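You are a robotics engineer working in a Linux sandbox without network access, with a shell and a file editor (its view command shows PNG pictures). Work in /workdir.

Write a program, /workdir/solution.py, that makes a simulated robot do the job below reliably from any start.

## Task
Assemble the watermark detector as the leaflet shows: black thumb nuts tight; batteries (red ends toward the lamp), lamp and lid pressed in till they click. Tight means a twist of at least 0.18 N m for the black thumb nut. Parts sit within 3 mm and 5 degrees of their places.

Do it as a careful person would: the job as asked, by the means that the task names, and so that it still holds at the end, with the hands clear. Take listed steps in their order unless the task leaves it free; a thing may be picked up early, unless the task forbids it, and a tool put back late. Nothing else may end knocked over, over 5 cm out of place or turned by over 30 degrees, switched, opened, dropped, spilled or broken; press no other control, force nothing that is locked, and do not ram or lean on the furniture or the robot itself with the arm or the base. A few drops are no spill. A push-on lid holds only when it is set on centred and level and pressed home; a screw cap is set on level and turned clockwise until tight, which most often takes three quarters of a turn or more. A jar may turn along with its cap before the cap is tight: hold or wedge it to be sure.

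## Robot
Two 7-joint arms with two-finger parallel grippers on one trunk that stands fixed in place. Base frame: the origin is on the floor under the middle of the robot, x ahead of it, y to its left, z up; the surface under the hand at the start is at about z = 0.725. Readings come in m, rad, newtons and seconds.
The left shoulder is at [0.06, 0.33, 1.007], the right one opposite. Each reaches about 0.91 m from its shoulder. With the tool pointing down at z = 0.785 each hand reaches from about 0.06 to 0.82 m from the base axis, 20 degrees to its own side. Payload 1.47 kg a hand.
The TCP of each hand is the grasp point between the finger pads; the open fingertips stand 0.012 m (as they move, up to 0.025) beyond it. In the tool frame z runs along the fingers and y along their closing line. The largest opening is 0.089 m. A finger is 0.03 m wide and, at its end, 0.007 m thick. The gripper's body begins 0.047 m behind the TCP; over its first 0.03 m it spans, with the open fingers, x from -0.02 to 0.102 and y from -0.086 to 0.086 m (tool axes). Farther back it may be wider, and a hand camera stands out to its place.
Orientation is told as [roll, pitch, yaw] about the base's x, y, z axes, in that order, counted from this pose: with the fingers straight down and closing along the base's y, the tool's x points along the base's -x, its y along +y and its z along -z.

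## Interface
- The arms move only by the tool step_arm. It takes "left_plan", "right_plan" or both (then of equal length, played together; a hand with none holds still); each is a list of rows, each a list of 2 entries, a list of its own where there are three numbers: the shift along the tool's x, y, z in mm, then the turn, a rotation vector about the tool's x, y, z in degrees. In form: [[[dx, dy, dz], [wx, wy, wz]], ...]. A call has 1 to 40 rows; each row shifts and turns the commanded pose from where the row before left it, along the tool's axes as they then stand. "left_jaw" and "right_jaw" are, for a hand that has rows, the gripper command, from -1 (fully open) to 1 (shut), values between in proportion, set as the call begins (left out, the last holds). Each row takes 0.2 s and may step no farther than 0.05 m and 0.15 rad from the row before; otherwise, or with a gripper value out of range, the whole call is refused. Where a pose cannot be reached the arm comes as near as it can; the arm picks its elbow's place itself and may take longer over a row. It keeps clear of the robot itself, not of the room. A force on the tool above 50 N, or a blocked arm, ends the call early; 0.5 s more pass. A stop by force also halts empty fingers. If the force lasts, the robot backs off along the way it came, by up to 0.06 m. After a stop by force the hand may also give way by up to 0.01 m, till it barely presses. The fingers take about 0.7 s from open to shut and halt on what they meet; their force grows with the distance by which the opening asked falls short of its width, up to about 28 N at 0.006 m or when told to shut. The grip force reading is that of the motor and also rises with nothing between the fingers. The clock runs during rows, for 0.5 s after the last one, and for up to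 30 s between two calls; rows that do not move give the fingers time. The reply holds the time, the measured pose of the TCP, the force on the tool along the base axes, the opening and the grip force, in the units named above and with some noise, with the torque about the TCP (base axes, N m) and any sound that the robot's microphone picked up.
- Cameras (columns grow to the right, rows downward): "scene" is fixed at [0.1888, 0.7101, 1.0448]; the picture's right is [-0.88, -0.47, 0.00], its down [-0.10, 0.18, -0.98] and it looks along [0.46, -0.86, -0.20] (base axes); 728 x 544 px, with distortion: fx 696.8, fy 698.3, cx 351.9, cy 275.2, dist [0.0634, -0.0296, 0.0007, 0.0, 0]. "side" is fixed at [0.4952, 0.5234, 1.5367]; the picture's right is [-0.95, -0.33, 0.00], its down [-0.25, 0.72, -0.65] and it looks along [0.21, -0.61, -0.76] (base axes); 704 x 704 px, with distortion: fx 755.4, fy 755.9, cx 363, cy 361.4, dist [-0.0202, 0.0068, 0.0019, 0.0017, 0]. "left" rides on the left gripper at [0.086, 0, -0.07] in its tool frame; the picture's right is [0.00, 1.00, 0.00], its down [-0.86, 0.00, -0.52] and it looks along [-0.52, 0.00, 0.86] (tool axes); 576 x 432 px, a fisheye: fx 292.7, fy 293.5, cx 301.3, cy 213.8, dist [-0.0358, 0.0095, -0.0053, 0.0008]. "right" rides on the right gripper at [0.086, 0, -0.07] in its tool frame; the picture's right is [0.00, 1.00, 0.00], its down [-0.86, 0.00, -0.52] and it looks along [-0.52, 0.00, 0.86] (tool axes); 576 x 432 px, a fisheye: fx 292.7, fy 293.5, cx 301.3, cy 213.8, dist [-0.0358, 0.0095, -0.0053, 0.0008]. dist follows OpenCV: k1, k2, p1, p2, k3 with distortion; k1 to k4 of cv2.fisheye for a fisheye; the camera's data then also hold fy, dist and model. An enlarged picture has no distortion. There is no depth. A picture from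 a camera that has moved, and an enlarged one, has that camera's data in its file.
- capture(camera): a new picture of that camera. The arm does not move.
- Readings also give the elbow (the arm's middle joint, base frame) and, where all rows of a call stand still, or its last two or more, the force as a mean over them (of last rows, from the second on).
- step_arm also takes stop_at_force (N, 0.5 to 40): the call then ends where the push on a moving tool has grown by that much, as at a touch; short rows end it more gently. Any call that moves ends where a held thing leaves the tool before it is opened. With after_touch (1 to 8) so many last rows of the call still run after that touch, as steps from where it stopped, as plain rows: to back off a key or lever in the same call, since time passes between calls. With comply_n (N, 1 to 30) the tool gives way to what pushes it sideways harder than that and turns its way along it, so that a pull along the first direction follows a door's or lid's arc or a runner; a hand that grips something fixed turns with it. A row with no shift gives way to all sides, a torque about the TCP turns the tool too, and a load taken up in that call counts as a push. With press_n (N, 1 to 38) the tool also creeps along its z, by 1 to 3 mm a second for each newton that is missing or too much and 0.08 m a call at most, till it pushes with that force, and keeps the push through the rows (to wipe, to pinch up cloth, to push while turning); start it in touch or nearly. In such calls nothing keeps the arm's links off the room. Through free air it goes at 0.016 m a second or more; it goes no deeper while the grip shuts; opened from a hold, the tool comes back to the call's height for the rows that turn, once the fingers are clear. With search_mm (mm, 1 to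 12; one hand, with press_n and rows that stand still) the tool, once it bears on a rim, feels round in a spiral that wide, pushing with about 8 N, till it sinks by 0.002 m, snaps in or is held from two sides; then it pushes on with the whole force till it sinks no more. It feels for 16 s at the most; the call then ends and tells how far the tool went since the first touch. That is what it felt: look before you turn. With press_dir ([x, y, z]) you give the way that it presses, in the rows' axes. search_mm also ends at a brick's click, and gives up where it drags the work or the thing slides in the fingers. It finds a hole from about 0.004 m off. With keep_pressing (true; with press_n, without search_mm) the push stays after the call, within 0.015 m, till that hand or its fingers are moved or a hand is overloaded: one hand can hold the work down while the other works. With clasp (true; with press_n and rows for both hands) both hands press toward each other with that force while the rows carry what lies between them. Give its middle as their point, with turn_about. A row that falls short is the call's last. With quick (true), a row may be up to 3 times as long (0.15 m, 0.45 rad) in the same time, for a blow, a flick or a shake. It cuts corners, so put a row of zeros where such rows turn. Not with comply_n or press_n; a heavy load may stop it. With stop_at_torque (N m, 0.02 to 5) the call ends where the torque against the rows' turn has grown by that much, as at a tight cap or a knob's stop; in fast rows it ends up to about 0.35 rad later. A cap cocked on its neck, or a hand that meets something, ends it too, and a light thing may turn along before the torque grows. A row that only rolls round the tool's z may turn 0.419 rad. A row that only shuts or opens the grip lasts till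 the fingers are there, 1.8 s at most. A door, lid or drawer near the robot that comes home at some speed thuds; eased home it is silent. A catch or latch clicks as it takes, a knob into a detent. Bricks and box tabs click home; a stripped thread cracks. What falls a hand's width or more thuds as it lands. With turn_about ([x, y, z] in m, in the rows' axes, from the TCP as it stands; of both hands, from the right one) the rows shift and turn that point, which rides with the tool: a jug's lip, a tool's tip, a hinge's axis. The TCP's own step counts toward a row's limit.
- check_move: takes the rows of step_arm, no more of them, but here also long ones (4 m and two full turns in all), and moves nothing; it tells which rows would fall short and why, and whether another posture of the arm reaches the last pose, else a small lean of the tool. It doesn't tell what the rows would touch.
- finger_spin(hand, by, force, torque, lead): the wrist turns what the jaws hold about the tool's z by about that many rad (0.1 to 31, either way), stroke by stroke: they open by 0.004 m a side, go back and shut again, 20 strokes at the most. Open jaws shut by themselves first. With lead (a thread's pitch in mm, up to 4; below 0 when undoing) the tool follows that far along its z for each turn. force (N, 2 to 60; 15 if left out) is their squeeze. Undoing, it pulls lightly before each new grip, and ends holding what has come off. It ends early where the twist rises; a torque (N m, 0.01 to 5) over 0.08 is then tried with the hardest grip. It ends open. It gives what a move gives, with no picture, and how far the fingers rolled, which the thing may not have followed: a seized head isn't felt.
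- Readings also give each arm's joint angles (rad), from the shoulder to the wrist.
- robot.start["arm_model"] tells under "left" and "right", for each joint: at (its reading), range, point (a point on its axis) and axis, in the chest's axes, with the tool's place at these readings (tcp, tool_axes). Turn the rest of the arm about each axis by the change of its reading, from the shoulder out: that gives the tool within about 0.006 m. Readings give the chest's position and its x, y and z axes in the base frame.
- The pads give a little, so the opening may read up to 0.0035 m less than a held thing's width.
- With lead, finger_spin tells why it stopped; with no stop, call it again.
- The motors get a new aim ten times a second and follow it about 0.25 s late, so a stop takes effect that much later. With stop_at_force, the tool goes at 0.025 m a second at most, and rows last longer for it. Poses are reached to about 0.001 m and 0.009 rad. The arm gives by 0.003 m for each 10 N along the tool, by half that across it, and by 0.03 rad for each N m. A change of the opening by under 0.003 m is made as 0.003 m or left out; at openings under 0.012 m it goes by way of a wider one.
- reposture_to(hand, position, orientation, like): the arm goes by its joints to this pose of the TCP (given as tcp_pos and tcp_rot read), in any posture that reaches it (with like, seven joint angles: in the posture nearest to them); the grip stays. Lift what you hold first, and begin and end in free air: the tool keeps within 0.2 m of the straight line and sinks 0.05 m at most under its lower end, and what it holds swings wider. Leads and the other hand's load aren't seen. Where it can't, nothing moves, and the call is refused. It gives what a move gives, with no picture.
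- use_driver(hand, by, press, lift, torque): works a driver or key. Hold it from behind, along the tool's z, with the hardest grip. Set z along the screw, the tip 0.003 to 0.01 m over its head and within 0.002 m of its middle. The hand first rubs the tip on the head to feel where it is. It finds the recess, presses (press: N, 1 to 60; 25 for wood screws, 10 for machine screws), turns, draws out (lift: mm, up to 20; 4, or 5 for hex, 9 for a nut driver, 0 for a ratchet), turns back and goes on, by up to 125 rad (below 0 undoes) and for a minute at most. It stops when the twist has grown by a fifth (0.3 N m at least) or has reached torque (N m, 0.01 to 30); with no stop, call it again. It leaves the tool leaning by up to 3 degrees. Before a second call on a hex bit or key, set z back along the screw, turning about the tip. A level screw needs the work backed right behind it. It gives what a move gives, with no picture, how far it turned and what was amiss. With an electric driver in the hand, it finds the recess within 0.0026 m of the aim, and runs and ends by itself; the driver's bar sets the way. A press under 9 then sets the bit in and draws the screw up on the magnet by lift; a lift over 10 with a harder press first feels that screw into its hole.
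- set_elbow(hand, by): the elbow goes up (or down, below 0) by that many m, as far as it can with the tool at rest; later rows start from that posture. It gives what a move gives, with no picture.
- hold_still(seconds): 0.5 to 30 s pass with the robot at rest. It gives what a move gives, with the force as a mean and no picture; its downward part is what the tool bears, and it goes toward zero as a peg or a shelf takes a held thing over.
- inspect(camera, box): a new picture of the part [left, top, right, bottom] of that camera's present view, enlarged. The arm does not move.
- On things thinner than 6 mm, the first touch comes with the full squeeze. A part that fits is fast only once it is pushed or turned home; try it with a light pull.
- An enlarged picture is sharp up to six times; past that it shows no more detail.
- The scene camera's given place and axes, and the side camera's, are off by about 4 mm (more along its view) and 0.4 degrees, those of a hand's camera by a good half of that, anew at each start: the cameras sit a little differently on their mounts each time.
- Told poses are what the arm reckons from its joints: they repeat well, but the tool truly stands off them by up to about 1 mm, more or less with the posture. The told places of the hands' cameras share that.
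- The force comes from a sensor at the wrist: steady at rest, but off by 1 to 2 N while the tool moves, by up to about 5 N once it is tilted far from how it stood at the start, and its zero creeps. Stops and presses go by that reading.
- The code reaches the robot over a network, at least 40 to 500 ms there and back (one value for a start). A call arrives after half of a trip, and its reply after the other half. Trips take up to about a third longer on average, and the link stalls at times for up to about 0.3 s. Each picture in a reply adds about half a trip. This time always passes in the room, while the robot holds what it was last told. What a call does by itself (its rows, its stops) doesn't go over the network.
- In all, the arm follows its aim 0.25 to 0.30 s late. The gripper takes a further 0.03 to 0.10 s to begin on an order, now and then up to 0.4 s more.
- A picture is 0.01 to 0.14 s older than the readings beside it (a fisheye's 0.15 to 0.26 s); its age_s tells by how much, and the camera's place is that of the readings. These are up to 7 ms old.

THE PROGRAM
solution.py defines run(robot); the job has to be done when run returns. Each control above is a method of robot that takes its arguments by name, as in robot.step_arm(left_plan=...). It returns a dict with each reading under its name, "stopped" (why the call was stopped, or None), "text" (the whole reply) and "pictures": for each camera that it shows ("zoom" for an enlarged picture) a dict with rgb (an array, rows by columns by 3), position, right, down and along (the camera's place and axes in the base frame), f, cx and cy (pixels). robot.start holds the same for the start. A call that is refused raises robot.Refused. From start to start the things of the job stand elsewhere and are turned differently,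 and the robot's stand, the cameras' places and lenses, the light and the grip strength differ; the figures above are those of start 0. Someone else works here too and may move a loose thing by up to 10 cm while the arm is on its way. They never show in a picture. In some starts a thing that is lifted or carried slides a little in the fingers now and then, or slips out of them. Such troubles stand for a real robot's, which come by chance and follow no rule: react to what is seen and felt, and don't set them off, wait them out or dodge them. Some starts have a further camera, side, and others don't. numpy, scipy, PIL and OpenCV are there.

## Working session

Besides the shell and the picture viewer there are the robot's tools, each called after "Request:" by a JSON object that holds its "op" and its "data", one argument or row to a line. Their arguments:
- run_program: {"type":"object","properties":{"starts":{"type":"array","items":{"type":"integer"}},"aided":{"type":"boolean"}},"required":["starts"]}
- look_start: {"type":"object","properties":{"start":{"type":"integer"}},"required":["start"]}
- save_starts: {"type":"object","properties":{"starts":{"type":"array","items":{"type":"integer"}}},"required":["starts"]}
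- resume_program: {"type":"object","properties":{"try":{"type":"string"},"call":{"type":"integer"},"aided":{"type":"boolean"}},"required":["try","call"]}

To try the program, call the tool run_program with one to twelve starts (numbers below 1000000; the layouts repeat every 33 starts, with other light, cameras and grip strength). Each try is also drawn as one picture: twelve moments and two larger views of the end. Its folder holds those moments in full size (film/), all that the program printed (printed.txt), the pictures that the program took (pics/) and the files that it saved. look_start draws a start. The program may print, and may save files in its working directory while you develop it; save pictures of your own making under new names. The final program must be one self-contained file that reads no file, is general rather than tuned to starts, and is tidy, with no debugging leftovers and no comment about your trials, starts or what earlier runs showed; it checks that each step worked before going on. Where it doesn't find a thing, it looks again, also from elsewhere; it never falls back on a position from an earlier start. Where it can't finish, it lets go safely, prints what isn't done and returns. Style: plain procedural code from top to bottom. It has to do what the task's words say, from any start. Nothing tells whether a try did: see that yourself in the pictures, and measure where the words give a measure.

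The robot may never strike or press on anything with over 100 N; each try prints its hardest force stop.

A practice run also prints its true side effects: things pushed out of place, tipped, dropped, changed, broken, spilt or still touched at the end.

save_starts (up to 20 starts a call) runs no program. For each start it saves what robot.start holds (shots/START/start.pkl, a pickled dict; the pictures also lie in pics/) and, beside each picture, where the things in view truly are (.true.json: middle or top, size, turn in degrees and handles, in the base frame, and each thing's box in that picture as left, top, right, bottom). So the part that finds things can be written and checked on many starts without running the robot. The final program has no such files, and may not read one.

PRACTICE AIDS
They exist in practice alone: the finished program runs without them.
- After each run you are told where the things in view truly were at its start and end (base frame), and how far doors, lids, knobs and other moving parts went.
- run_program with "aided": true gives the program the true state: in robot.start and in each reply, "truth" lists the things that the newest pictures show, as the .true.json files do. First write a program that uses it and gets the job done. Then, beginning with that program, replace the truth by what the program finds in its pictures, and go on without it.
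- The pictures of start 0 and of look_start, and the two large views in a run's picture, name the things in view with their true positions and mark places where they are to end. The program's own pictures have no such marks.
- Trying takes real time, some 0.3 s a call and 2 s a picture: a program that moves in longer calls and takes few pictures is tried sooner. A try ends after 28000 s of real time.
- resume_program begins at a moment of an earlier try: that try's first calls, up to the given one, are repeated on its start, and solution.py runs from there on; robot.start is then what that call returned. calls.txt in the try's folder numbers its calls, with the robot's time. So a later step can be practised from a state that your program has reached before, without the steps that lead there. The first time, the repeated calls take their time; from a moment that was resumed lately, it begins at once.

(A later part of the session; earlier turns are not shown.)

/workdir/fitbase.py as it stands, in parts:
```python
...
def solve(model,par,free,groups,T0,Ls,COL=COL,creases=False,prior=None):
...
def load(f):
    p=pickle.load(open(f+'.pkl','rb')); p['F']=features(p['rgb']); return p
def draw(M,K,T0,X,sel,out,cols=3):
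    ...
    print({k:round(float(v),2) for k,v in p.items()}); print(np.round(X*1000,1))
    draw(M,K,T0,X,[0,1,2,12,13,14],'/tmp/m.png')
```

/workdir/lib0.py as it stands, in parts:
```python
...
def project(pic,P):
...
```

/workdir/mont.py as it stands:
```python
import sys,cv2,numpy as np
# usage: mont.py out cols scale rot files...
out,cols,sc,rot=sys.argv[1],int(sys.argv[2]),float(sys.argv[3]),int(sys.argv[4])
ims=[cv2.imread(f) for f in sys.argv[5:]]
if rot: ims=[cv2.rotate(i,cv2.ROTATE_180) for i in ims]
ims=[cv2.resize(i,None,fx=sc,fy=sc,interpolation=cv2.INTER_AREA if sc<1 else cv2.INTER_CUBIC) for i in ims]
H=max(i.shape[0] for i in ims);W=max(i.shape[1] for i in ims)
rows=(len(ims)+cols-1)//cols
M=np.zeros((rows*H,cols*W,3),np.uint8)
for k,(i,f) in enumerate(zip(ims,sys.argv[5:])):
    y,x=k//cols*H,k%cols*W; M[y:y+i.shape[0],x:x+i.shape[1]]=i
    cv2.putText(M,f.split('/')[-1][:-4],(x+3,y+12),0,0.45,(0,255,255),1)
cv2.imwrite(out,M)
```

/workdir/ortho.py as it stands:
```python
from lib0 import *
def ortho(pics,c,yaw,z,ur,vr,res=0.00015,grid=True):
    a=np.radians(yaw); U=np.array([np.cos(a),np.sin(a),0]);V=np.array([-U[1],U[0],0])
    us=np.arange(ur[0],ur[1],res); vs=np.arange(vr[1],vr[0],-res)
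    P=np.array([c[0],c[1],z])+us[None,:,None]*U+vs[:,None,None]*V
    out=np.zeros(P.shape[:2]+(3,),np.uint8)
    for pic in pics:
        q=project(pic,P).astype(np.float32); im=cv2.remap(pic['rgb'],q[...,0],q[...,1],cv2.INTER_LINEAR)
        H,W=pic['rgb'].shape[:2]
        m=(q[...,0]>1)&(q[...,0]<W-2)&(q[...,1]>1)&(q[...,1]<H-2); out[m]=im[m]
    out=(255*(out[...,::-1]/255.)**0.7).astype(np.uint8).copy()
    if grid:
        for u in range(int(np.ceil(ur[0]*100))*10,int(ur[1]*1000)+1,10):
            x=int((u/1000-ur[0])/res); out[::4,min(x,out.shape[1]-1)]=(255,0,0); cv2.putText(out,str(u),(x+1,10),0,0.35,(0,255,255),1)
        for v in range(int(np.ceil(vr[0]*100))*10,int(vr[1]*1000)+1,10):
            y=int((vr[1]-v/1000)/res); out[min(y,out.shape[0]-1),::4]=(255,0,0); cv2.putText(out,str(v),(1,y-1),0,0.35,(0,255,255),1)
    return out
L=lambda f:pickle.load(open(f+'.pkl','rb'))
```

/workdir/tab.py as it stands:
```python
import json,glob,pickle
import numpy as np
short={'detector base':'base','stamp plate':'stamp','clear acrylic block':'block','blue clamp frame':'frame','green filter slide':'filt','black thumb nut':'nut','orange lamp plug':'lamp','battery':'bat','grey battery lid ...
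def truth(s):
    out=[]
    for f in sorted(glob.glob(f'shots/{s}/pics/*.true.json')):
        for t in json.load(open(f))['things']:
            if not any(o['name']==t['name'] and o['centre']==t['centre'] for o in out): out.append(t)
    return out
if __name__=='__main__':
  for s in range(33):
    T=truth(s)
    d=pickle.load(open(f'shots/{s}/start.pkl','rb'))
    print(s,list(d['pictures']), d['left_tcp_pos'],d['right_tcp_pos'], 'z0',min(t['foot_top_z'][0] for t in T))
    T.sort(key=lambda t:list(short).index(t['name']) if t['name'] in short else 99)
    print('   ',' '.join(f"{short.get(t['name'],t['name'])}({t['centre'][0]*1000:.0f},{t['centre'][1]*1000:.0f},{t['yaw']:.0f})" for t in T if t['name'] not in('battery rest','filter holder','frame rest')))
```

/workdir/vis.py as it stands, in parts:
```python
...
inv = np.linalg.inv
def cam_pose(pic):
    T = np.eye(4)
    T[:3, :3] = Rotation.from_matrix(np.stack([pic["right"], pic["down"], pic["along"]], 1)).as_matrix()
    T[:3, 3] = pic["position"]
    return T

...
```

```bash
cd /workdir; python3 - <<'E'
from ortho import *
D='runs/010_start24/'
ims=[]
for n in range(4):
    pic=L(D+f'g{n}'); p,R=pic['tcp']; ax=R[:,0] if n==0 else R[:,1]
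    res=0.0005; us=np.arange(-0.10,0.125 if n==0 else 0.1,res); vs=np.arange(-0.16,0.035,res)
    P=p+us[None,:,None]*ax+vs[:,None,None]*R[:,2]
    q=project(pic,P).astype(np.float32); im=cv2.remap(pic['rgb'],q[...,0],q[...,1],cv2.INTER_LINEAR)
    out=(255*(im[...,::-1]/255.)**0.5).astype(np.uint8).copy(); out=cv2.resize(out,None,fx=1.6,fy=1.6); res/=1.6
    for u in range(-100,121,20):
        x=int((u/1000-us[0])/res)
        if x<out.shape[1]: out[::4,x]=(255,0,0); cv2.putText(out,str(u),(x+1,10),0,0.35,(0,0,255),1)
    for v in range(-160,35,20):
        y=int((v/1000-vs[0])/res); out[y,::4]=(255,0,0); cv2.putText(out,str(v),(1,y-1),0,0.35,(0,0,255),1)
    ims.append(np.pad(out,((0,0),(0,720-out.shape[1]),(0,0))))
cv2.imwrite('/tmp/m.png',np.vstack([np.hstack(ims[:2]),np.hstack(ims[2:])]))
E
```

```text
(no output)
```

View /tmp/m.png

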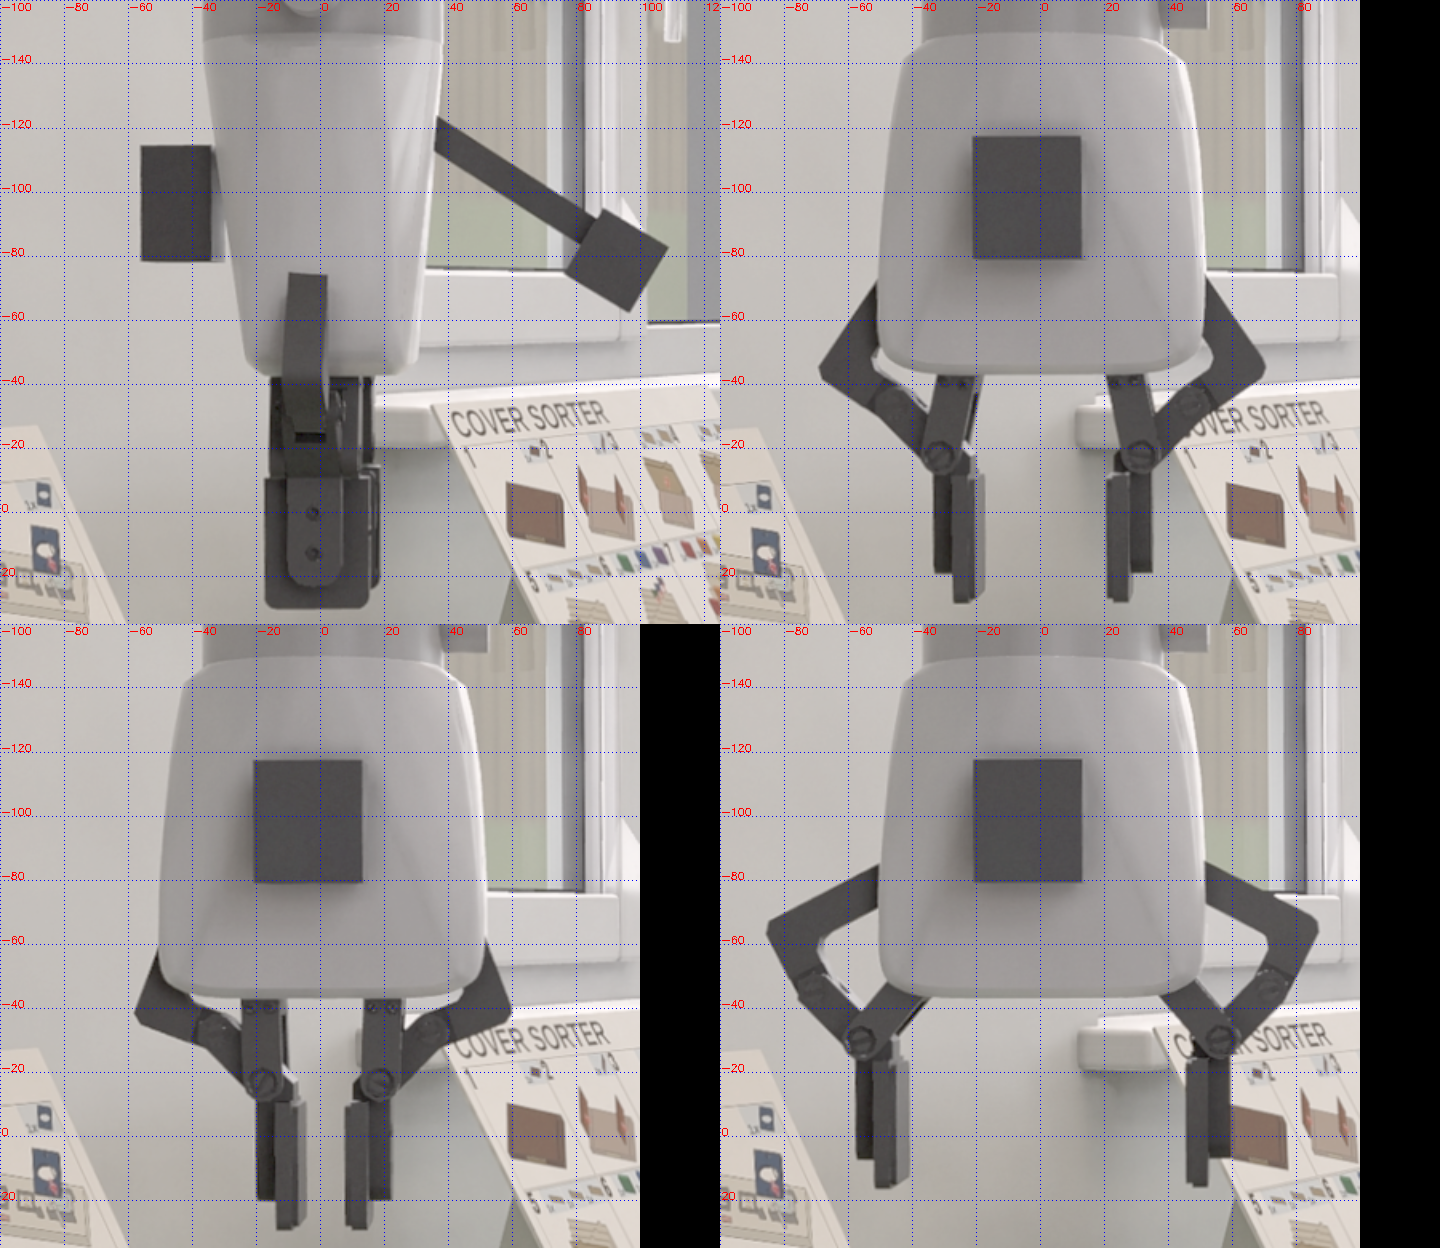

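```bash
cd /workdir
cd runs/010_start24; python3 ../../mont.py /tmp/m.png 6 0.52 0 plug?.png slide?.png rest?.png lid?.png block?.png frame?.png plate?.png nut?.png
```

```text
(no output)
```

View /tmp/m.png

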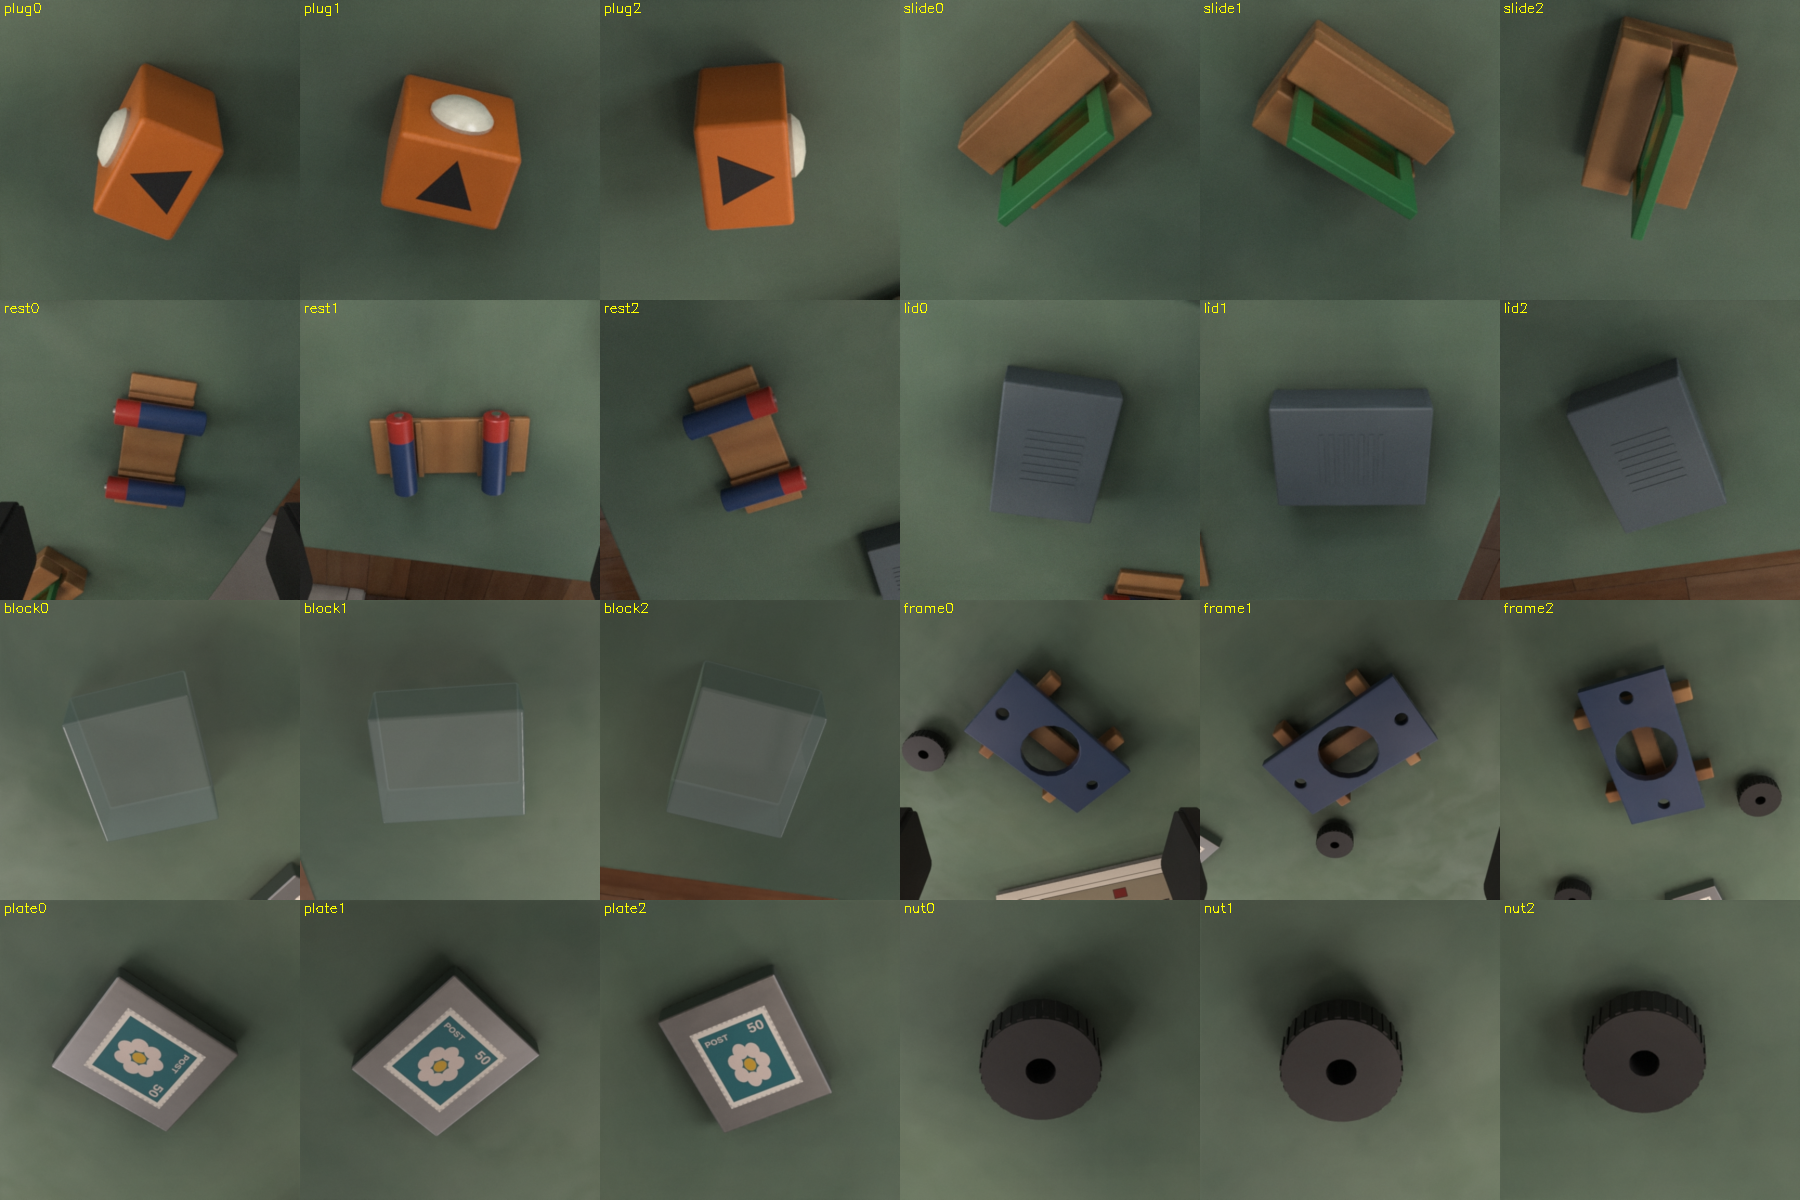

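```bash
mkdir -p /workdir/src; cd /workdir; cat > src/a_head.py <<'E'
"""Assembles the watermark detector in the order of its leaflet.

Everything is found with the two hand cameras, by fitting the outlines of simple solid models to the pictures.
Poses are 4 x 4 matrices in the robot's base frame, in metres; the models are written in millimetres.
"""
from collections import namedtuple
from itertools import product
from types import SimpleNamespace

import cv2
import numpy as np
from numpy.linalg import inv, norm
from scipy.ndimage import gaussian_filter1d, maximum_filter
from scipy.spatial.transform import Rotation

MM = 1e-3
DEG = np.pi / 180
TABLE = 0.725
UP = np.array([0.0, 0.0, 1.0])
HANDS = ("left", "right")


class Trouble(Exception):
    """A step did not work out; the text says why."""


# ---------------------------------------------------------------- poses

def unit(v):
    return v / np.maximum(norm(v, axis=-1, keepdims=True), 1e-12)


def pose(position=(0, 0, 0), yaw=0.0, pitch=0.0, roll=0.0):
    T = np.eye(4)
    T[:3, :3] = Rotation.from_euler("xyz", [roll, pitch, yaw]).as_matrix()
    T[:3, 3] = position
    return T


def shifted(T, by):
    T = T.copy()
    T[:3, 3] += by
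    return T


def twist(x):
    T = np.eye(4)
    T[:3, :3] = Rotation.from_rotvec(x[3:]).as_matrix()
    T[:3, 3] = x[:3]
    return T


def untwist(T):
    return np.r_[T[:3, 3], Rotation.from_matrix(T[:3, :3]).as_rotvec()]


def apply(T, points):
    return np.asarray(points) @ T[:3, :3].T + T[:3, 3]


def wrap(angle):
    return (angle + np.pi) % (2 * np.pi) - np.pi


def heading(T):
    return np.arctan2(T[1, 0], T[0, 0])


E
cat > src/b_models.py <<'E'
# ---------------------------------------------------------------- models

Solid = namedtuple("Solid", "centre half colour bevel axis")

COLOURS = {
    "table": (90, 120, 100), "white": (185, 183, 170), "black": (42, 44, 48), "red": (160, 45, 45),
    "steel": (130, 132, 135), "grey": (128, 132, 138), "teal": (42, 108, 120), "paper": (200, 205, 200),
    "clear": (105, 132, 125), "blue": (60, 76, 115), "navy": (40, 58, 110), "nut": (52, 55, 60),
    "green": (45, 125, 70), "orange": (175, 90, 35), "slate": (80, 95, 107), "wood": (155, 108, 72),
    "shadow": (15, 15, 15), "open": (90, 120, 100), "finger": (28, 29, 30),
}
CHANGEABLE = ("steel", "open", "clear")


def box(u, v, w, colour, bevel=0.5):
    span = np.array([sorted(u), sorted(v), sorted(w)], float) * MM
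    return Solid(span.mean(1), (span[:, 1] - span[:, 0]) / 2, colour, bevel * MM, None)


def rod(centre, axis, radius, length, colour, bevel=0.5):
    half = np.full(3, radius * MM)
    half[axis] = length * MM / 2
    return Solid(np.array(centre, float) * MM, half, colour, bevel * MM, axis)


def skeleton(solids, spacing=2.0 * MM):
    """Points along the solids' edges: place, direction, the two faces' normals, rounding, side, owner."""
    rows, E = [], np.eye(3)
    for i, s in enumerate(solids):
        inner = s.half - s.bevel
        for a in range(3) if s.axis is None else [s.axis]:
            b, c = (a + 1) % 3, (a + 2) % 3
            n = int(2 * inner[a] / spacing)
            along = ((np.arange(n) + 0.5) / max(n, 1) * 2 - 1) * inner[a]
            if s.axis is None:
                for sb, sc, t in product((-1, 1), (-1, 1), along):
                    place = s.centre + E[a] * t + E[b] * sb * inner[b] + E[c] * sc * inner[c]
                    rows.append(np.r_[place, E[a], E[b] * sb, E[c] * sc, s.bevel, 0, i])
                continue
            for side, t in product((-1, 1), along):
                rows.append(np.r_[s.centre + E[a] * t, E[a], E[b], E[c], s.half[b], side, i])
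            count = max(14, int(2 * np.pi * inner[b] / spacing))
            for side, t in product((-1, 1), np.arange(count) * 2 * np.pi / count):
                out = E[b] * np.cos(t) + E[c] * np.sin(t)
                place = s.centre + E[a] * side * inner[a] + out * inner[b]
                rows.append(np.r_[place, np.cross(E[a], out), out, E[a] * side, s.bevel, 0, i])
    return np.array(rows)


def model(name, size, solids, creases=False):
    return SimpleNamespace(name=name, half=np.array(size) * MM / 2, solids=solids, edges=skeleton(solids),
                           creases=creases)


PLATE = 22.0
TRAY, SOCKET, SLOT, POCKET = -61.5, -1.5, 23.5, 62.5
POST, POST_TOP = 37.0, 66.0


def base_solids():
    """The base in its own frame: x runs from the battery tray to the posts, z starts at its foot."""
    def wall(middle, u, v, height):
        return box((middle + u[0], middle + u[1]), v, (PLATE - 1, PLATE + height), "black")

    solids = [box((-102.5, 102.5), (-52, 52), (0, PLATE), "white", 2.2), wall(TRAY, (-26, 26), (-2, 2), 7),
              box((-47.5, -31.5), (-45, -35), (PLATE - 1, PLATE + 3), "red", 0.7)]
    for s in (-1, 1):
        solids += [wall(TRAY, (25.5 * s, 28.5 * s), (-20, 20), 9), wall(TRAY, (-26, 26), (17 * s, 20 * s), 7),
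                   wall(SOCKET, (11.4 * s, 14.4 * s), (-18.4, 18.4), 6),
                   wall(SOCKET, (-12, 12), (15.4 * s, 18.4 * s), 6),
                   wall(SLOT, (-5.4, 5.4), (24.4 * s, 27.4 * s), 16),
                   wall(POCKET, (-23.4, 23.4), (24.4 * s, 27.4 * s), 16),
                   rod((POCKET, POST * s, (PLATE + POST_TOP) / 2), 2, 3, POST_TOP - PLATE, "steel", 1)]
        for t in (-1, 1):
            solids += [wall(SLOT, (2.4 * t, 5.4 * t), (20 * s, 25 * s), 16),
                       wall(POCKET, (20.4 * t, 23.4 * t), (18 * s, 25 * s), 16)]
    return solids


BASE = model("detector base", (205, 104, 66), base_solids())
STAMP = model("stamp plate", (40, 48, 8), [
    box((-20, 20), (-24, 24), (-4, 4), "grey"), box((-13, 13), (-16, 16), (4, 4.1), "paper", 0),
    box((-11, 11), (-14, 14), (4.1, 4.15), "teal", 0)], creases=True)
BLOCK = model("clear acrylic block", (40, 48, 20), [box((-20, 20), (-24, 24), (-10, 10), "clear")], creases=True)
FRAME = model("blue clamp frame", (48, 94, 6), [
    box((-24, 24), (-47, 47), (-3, 3), "blue", 0.3), rod((0, 0, 3), 2, 18, 0.05, "open", 0),
    rod((0, -POST, 3), 2, 3.8, 0.05, "open", 0), rod((0, POST, 3), 2, 3.8, 0.05, "open", 0)])
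NUT = model("black thumb nut", (26, 26, 13), [
    rod((0, 0, 0), 2, 13, 13, "nut", 0.3), rod((0, 0, 6.5), 2, 3.1, 0.05, "shadow", 0)])
FILTER = model("green filter slide", (4, 48, 42), [
    box((-2, 2), (-24, 24), (15, 21), "green"), box((-2, 2), (-24, 24), (-21, -15), "green"),
    box((-2, 2), (-24, -18), (-16, 16), "green"), box((-2, 2), (18, 24), (-16, 16), "green"),
    box((-0.5, 0.5), (-18, 18), (-15, 15), "open", 0)])
LAMP = model("orange lamp plug", (22, 30, 32), [
    box((-11, 11), (-15, 15), (-16, 16), "orange", 1.2), rod((12, 0, 2), 0, 8, 3, "white", 1.4)])
BATTERY = model("battery", (50, 14, 14), [
    rod((-6.5, 0, 0), 0, 7, 37, "navy"), rod((18, 0, 0), 0, 7, 12, "red"), rod((24.5, 0, 0), 0, 2.5, 1, "steel", 0.3)])
LID = model("grey battery lid", (64, 47, 19), [box((-32, 32), (-23.5, 23.5), (-9.5, 9.5), "slate", 1.0)], creases=True)


E
cat > fitparts.py <<'E'
from fitbase import *
import fitbase,vis
D='runs/010_start24/'
def features(rgb):
    x=rgb.astype(np.float32)/100
    return np.stack([x.mean(-1), 1.5*(x[..., 0] - x[..., 1]), 1.5*(x[..., 2] - x[..., 1])], -1)
fitbase.features=features
T=pickle.load(open(D+'T.pkl','rb'))
COL={"table": (85, 100, 80), "white": (185, 175, 160), "black": (42, 44, 48), "red": (140, 35, 35),"steel": (130, 132, 135), "grey": (120,110,110), "teal": (42, 90, 95), "paper": (200, 185, 170),
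    "clear": (90,100,92), "blue": (58,62,92), "navy": (35,48,85), "nut": (52, 50, 50),"green": (45, 100, 55), "orange": (150, 70, 25), "slate": (75,80,85), "wood": (135,85,55),"shadow": (15, 15, 15), "open": (58,62,90)}
# base: per-view pose, then mount
p=dict(par,pr=2.2,tc=-61.5,tl=28.5,tw=20,te=3,ts=3,td=2,the=9,ths=7,thd=7,sc=-1.5,sl=14.4,sw=18.4,st=3,sh=6,fc=23.5,fl=5.4,ft=3,fo=27.4,fi=24.4,fe=20,fh=16,bc=62.5,bl=23.4,bt=3,bo=27.4,bi=24.4,be=18,bh=16,pc=62.5,pv=37,wc=-39.5)
def mount(groups,T0,X,label):
    Cs=[cam_pose(g[0]) for g in groups]; obs=[inv(C)@T0@twist(x) for C,x in zip(Cs,X)]
    for usef in (0,1):
        def res(x):
            B=T0@twist(np.r_[x[6],x[7],0,0,0,x[8]]); out=[]
            for C,O in zip(Cs,obs):
                O=O.copy(); O[2,3]*=1+usef*x[9]
                out.append(untwist(inv(B)@C@twist(x[:6])@O)*[1e3,1e3,1e3,200,200,200])
            return np.r_[np.concatenate(out),x[:3]*100,x[3:6]*50,x[9]]
        r=least_squares(res,np.zeros(10)); print(label,'mount',np.round(r.x*1000,1)); print(np.round(r.fun[:-7].reshape(-1,6),2))
        if not usef: best=r.x
    return twist(best[:6])
if __name__=='__main__':
    groups=[[load(D+f'base{k}')] for k in range(6)]
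    T0=pose((0.459,0.079,0.725),np.radians(20))
    p2,X,M,K=solve(base,p,[k for k in p if k not in('H','br')],groups,T0,[(4,0),(3,0),(2,0),(1,0),(0.7,1),(0.7,1)],COL)
    print({k:round(float(v),2) for k,v in p2.items()}); print(np.round(X*1000,1))
    dl=mount(groups,T0,X,'24'); pickle.dump(dl,open('/tmp/dl.pkl','wb'))
    groups=[[load(f'runs/007_start16/b{n}{k}') for k in range(3)] for n in range(6)]
    T0=pose((0.458,0.016,0.725),np.radians(-77.3))
    p2,X,M,K=solve(base,p,[],groups,T0,[(4,0),(3,0),(2,0),(1,0),(0.7,0)],COL); mount(groups,T0,X,'16')
E
python3 fitparts.py
```

```text
L 4 n 4157 median abs 0.126
L 3 n 4345 median abs 0.108
L 2 n 4325 median abs 0.098
L 1 n 4289 median abs 0.082
L 0.7 n 4051 median abs 0.036
L 0.7 n 3995 median abs 0.035
{'pr': 2.15, 'H': 22.0, 'tc': -61.56, 'tl': 28.53, 'tw': 19.97, 'te': 2.84, 'ts': 2.79, 'td': 1.85, 'the': 8.99, 'ths': 6.95, 'thd': 7.12, 'sc': -1.49, 'sl': 14.35, 'sw': 18.31, 'st': 2.87, 'sh': 5.89, 'fc': 23.54, 'fl': 5.19, 'ft': 2.64, 'fo': 27.34, 'fi': 24.43, 'fe': 20.21, 'fh': 16.06, 'bc': 62.55, 'bl': 23.2, 'bt': 2.63, 'bo': 27.39, 'bi': 24.46, 'be': 18.21, 'bh': 16.01, 'pc': 62.51, 'pv': 37.09, 'prad': 2.99, 'ph': 66.31, 'wc': -39.62, 'wl': 7.69, 'wv': -40.23, 'ww': 4.62, 'wh': 3.15, 'br': 0.5}
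[[-1.1  0.7  1.9 -5.2  1.5 -8.5]
 [-1.4  0.3  2.1 -4.6  1.1 -7.9]
 [-1.4  0.5  2.2 -3.2  0.7 -7.2]
 [ 0.8 -1.5  2.4 -2.  -3.8 -9. ]
 [ 1.2  2.5  2.   1.1  1.5 -7.4]
 [ 3.4  1.3  2.6  2.1 -4.1 -7.7]]
24 mount [ 1.7 -1.1  1.4  3.5  1.  -1.6  1.1  0.5 -6.   0. ]
[[-0.04 -0.02 -0.2  -0.44 -0.06 -0.1 ]
 [-0.16 -0.2  -0.11 -0.34 -0.13  0.02]
 [ 0.13  0.18 -0.3  -0.04 -0.22  0.15]
 [-0.07  0.12  0.32 -0.05 -0.17 -0.21]
 [-0.04 -0.14 -0.08 -0.14 -0.3   0.1 ]
 [ 0.19  0.05  0.38 -0.25 -0.69  0.05]]
24 mount [ 1.7 -1.1  1.5  3.5  1.  -1.6  1.1  0.5 -6.  -0.6]
[[-0.05 -0.04 -0.23 -0.44 -0.06 -0.1 ]
 [-0.16 -0.2  -0.1  -0.34 -0.13  0.02]
 [ 0.15  0.22 -0.22 -0.04 -0.22  0.15]
 [-0.06  0.11  0.29 -0.05 -0.17 -0.21]
 [-0.05 -0.13 -0.11 -0.14 -0.31  0.1 ]
 [ 0.19  0.04  0.39 -0.25 -0.69  0.05]]
L 4 n 6824 median abs 0.095
L 3 n 6768 median abs 0.076
L 2 n 6750 median abs 0.069
L 1 n 6629 median abs 0.062
L 0.7 n 6363 median abs 0.058
16 mount [-1.6 -0.9  5.2 -1.   1.1 -2.9 -0.5 -0.3  2.3  0. ]
[[-0.04  0.17 -0.09 -0.4  -0.14  0.1 ]
 [ 0.14 -0.25  0.04 -0.34 -0.02 -0.03]
 [ 0.22 -0.08 -0.02 -0.32 -0.11 -0.01]
 [-0.25  0.25  0.05  0.   -0.5   0.05]
 [-0.04  0.07  0.26  0.08 -0.32  0.01]
 [-0.03 -0.17  0.04 -0.09 -0.33 -0.12]]
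16 mount [-1.6 -0.9  0.1 -1.   1.1 -2.9 -0.5 -0.3  2.3 18.1]
[[-0.04  0.17 -0.09 -0.4  -0.14  0.1 ]
 [ 0.14 -0.25  0.01 -0.34 -0.02 -0.03]
 [ 0.22 -0.08 -0.03 -0.32 -0.11 -0.01]
 [-0.25  0.25  0.    0.   -0.5   0.05]
 [-0.05  0.08  0.28  0.08 -0.32  0.01]
 [-0.02 -0.17  0.04 -0.09 -0.33 -0.12]]
```

```bash
cd /workdir
cat > fitparts2.py <<'E'
from fitparts import *
def run(name,key,model,par,free,creases=False,c=None,yaw=None):
    t=T[key]; T0=pose(t['centre'] if c is None else c,np.radians(t['yaw'] if yaw is None else yaw))
    groups=[[load(D+f'{name}{k}')] for k in range(3)]
    p,X,M,K=solve(model,par,free,groups,T0,[(5,0),(4,0),(3,0),(2,0),(2,1),(1.5,1),(1,1),(0.7,1)],COL,creases,prior=[100,100,100,300,300,30])
    print(name,{k:round(float(v),2) for k,v in p.items() if k in free}); print(np.round(X*1000,1))
    draw(M,K,T0,X,[0,1,2],f'/tmp/f_{name}.png')
import builtins; pr=builtins.print; fitbase.print=lambda *a:None
run('plate','stamp plate',lambda p:[box((-20,20),(-24,24),(-p['h'],4),'grey',p['r']),box((-p['a'],p['a']),(-p['b'],p['b']),(4,4.1),'paper',0),box((-p['c'],p['c']),(-p['d'],p['d']),(4.1,4.15),'teal',0)],dict(h=4,r=.5,a=13,b=16,c=11,d=14),'a b c d h'.split())
run('frame','blue clamp frame',lambda p:[box((-24,24),(-47,47),(-p['h'],3),'blue',.3),rod((0,0,3),2,p['R'],.05,'open',0),rod((0,p['v'],3),2,p['r'],.05,'open',0),rod((0,-p['v'],3),2,p['r'],.05,'open',0)],dict(h=3,R=18,r=3.8,v=37),'h R r v'.split())
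run('plug','orange lamp plug',lambda p:[box((-13,p['u']),(-15,15),(-16,16),'orange',p['r']),rod((p['u']+p['t']/2,0,p['z']),0,p['R'],p['t'],'white',1.4)],dict(u=9,r=1.2,z=2,R=8,t=3.5),'u r z R t'.split())
run('slide','green filter slide',lambda p:[box((-2,2),(-24,24),(p['a'],21),'green'),box((-2,2),(-24,24),(-21,-15),'green'),box((-2,2),(-24,-p['b']),(-16,16),'green'),box((-2,2),(p['b'],24),(-16,16),'green'),
   box((-p['w'],-p['s']),(-30,30),(-26,p['t']),'wood',0.8),box((p['s'],p['w']),(-30,30),(-26,p['t']),'wood',0.8),box((-p['w'],p['w']),(-30,30),(-31,-21),'wood',0.8)],dict(a=15,b=18,w=20,s=2.6,t=-11),'a b w s t'.split())
run('nut','black thumb nut',lambda p:[rod((0,0,0),2,13,p['h'],'nut',.3),rod((0,0,p['h']/2),2,p['r'],.05,'shadow',0)],dict(h=12.6,r=3.1),['h','r'])
run('lid','grey battery lid',lambda p:[box((-32,32),(-p['v'],p['v']),(-9.5,p['h']),'slate',p['r'])],dict(v=23.5,h=9.5,r=1),['v','h','r'],True)
run('block','clear acrylic block',lambda p:[box((-20,20),(-p['v'],p['v']),(-10,p['h']),'clear',0.4)],dict(v=24,h=10),['v','h'],True)
def bat(p):
    S=[box((-18,18),(-45,45),(-11,p['t']),'wood',0.6)]
    for v in(p['v0'],p['v1']): S+=[rod(((-25+p['m'])/2,v,0),0,p['r'],25+p['m'],'navy'),rod(((p['e']+p['m'])/2,v,0),0,p['r'],p['e']-p['m'],'red')]
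    return S
run('rest','battery rest',bat,dict(t=-7,v0=-25,v1=27,m=12,e=24,r=7),'t v0 v1 m e r'.split(),c=(0.47,0.329,0.736))
E
python3 fitparts2.py; python3 mont.py /tmp/m.png 2 0.5 0 /tmp/f_*.png
```

```text
plate {'h': -3.23, 'a': 13.06, 'b': 15.55, 'c': 11.2, 'd': 13.35}
[[ 2.  -0.5  2.7  0.  -0.1 -9.6]
 [-0.1 -1.6  2.2  0.1 -0.1 -7.8]
 [-2.   0.   2.   0.1  0.1 -8.5]]
frame {'h': 2.96, 'R': 17.97, 'r': 3.76, 'v': 37.11}
[[ 1.5  0.3  2.   0.2  0.  -6.3]
 [-0.8 -1.2  1.8 -0.1 -0.1 -3.9]
 [-2.8  0.5  2.1 -0.2  0.1 -4.5]]
plug {'u': 8.9, 'r': 1.87, 'z': 3.32, 'R': 7.7, 't': 3.25}
[[-0.2  2.1 -1.8  0.   0.  -3.8]
 [-0.6  1.2 -2.1 -0.  -0.  -0.5]
 [ 0.1  0.4 -2.3  0.   0.1 -2.3]]
slide {'a': 20.09, 'b': 17.97, 'w': 19.9, 's': 2.5, 't': -10.59}
[[-1.6  2.  -3.6  0.1  0.3 -9.9]
 [-1.8 -0.4 -3.8 -0.   0.2 -8.8]
 [ 0.2 -1.4 -4.8  0.1 -0.2 -9.3]]
nut {'h': 9.57, 'r': 3.22}
[[-1.5 -0.5  5.7 -0.  -0.  -0. ]
 [ 0.2  1.1  5.6  0.   0.  -0. ]
 [ 2.   0.5  5.5  0.   0.  -0. ]]
lid {'v': 23.5, 'h': 8.12, 'r': -0.0}
[[ 1.9  0.6 -2.2  0.  -0.  -7.2]
 [ 0.5  2.  -2.6  0.3 -0.  -6.4]
 [-1.3  0.9 -3.4  0.  -0.1 -7.7]]
block {'v': 24.06, 'h': 9.6}
[[ 2.   2.   2.5  0.2 -0.1  1.3]
 [ 1.5 -1.   0.4  0.  -0.   2.4]
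 [-1.8 -0.7  2.2 -0.1 -0.   1.6]]
rest {'t': -7.28, 'v0': -25.29, 'v1': 26.89, 'm': 10.78, 'e': 23.75, 'r': 6.84}
[[-0.6  2.9 -3.5 -0.1  0.1 -6. ]
 [-1.9  1.1 -3.5  0.  -0.1 -5.7]
 [-0.8 -0.8 -4.1  0.   0.  -6.8]]
```

View /tmp/m.png

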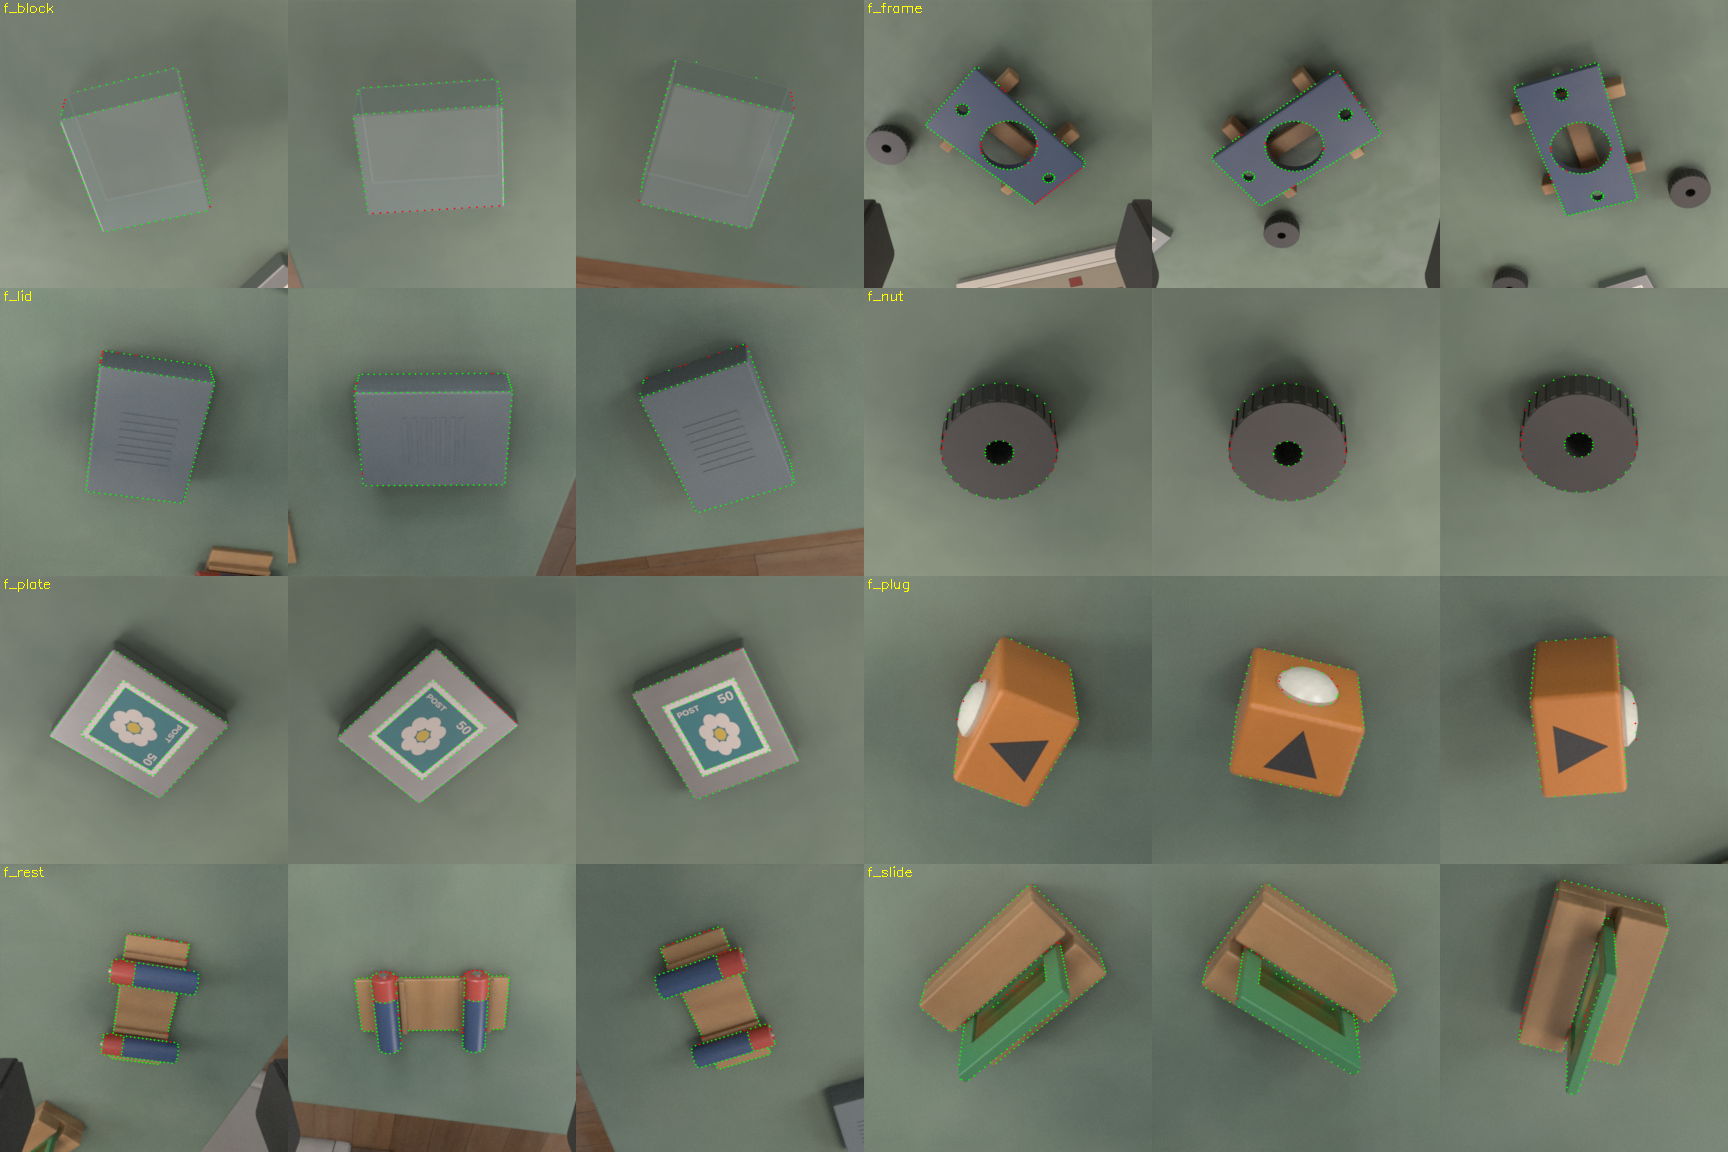

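```bash
cd /workdir
python3 - <<'E'
import sys; sys.path.insert(0,'.')
from tab import *
from ortho import *
ims=[];stats={}
for s in range(33):
    d=pickle.load(open(f'shots/{s}/start.pkl','rb')); T=truth(s)
    for h in('right','left'):
        pic=d['pictures'][h]; x=np.log(cv2.GaussianBlur(pic['rgb'].astype(np.float32),(0,0),1)+8)
        a,b=x[...,0]-x[...,1],x[...,2]-x[...,1]; m=(a<-0.06)&(b<-0.03)&(x[...,1]>3.7)&(a>-0.7)
        ref=np.array([np.median(a[m]),np.median(b[m]),np.median(x[...,1][m])]); stats.setdefault('table',[]).append(ref)
        F=np.stack([a,b,x[...,1]],-1)-ref
        names=[t['name'] for t in json.load(open(f'shots/{s}/pics/000_{h}.true.json'))['things']]
        for t in T:
            if t['name'] not in short or t['name'] not in names: continue
            n=short[t['name']]; y=np.radians(t['yaw']); U=np.array([np.cos(y),np.sin(y),0]);V=np.array([-U[1],U[0],0])
            if (h=='right')!=(n in('stamp','block','frame','nut','base','frest')): continue
            off={'stamp':U*0.016,'frame':U*0.014+V*0.03,'nut':U*0.008,'lamp':U*0.004+V*0.01,'bat':-U*0.008,'base':V*0.038-U*0.03,'fhold':V*0.012}.get(n,0)
            P=np.array(t['centre'])+off; P[2]=t['foot_top_z'][1] if n!='base' else 0.747
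            u,v=project(pic,P)
            if v<250: stats.setdefault(n,[]).append(F[int(round(v)),int(round(u))])
        if h=='right' and s%3==0:
            im=np.clip(128+np.stack([F[...,1]*500,F[...,2]*100,F[...,0]*500],-1),0,255).astype(np.uint8)[40:330,60:500]; ims.append(im)
for k,v in stats.items():
    v=np.array(v); print(k,len(v),'med',np.round(np.median(v,0),2),'p10',np.round(np.percentile(v,10,axis=0),2),'p90',np.round(np.percentile(v,90,axis=0),2))
ims.append(ims[0]*0)
cv2.imwrite('/tmp/m.png',np.vstack([np.hstack(ims[i:i+4]) for i in range(0,12,4)]))
E
```

```text
table 66 med [-0.15 -0.14  4.87] p10 [-0.18 -0.17  4.76] p90 [-0.12 -0.11  4.98]
stamp 33 med [0.13 0.13 0.3 ] p10 [0.06 0.11 0.14] p90 [0.17 0.15 0.43]
nut 38 med [ 0.16  0.13 -0.62] p10 [ 0.13  0.1  -0.86] p90 [ 0.18  0.17 -0.33]
lid 29 med [ 0.09  0.18 -0.02] p10 [ 0.06  0.16 -0.24] p90 [0.1  0.19 0.09]
block 29 med [0.02 0.09 0.13] p10 [0.01 0.08 0.07] p90 [0.08 0.13 0.38]
lamp 17 med [ 0.54 -0.33  0.01] p10 [ 0.34 -0.45 -0.1 ] p90 [ 0.65 -0.15  0.14]
base 24 med [0.21 0.03 0.45] p10 [0.2  0.03 0.4 ] p90 [0.22 0.04 0.48]
frame 4 med [-0.    0.41 -0.31] p10 [-0.01  0.4  -0.37] p90 [ 0.    0.42 -0.29]
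frest 6 med [ 0.46 -0.19 -0.4 ] p10 [ 0.42 -0.24 -0.45] p90 [ 0.5  -0.15 -0.33]
filt 5 med [-0.13 -0.24 -0.05] p10 [-0.31 -0.32 -0.23] p90 [-0.08 -0.04  0.15]
bat 22 med [-0.01  0.45 -0.47] p10 [-0.1  -0.01 -0.6 ] p90 [ 0.29  0.52 -0.25]
brest 11 med [ 0.5  -0.26 -0.24] p10 [ 0.49 -0.29 -0.3 ] p90 [ 0.52 -0.24 -0.17]
fhold 7 med [ 0.44 -0.21 -0.2 ] p10 [ 0.4  -0.23 -0.32] p90 [ 0.47 -0.11 -0.02]
```

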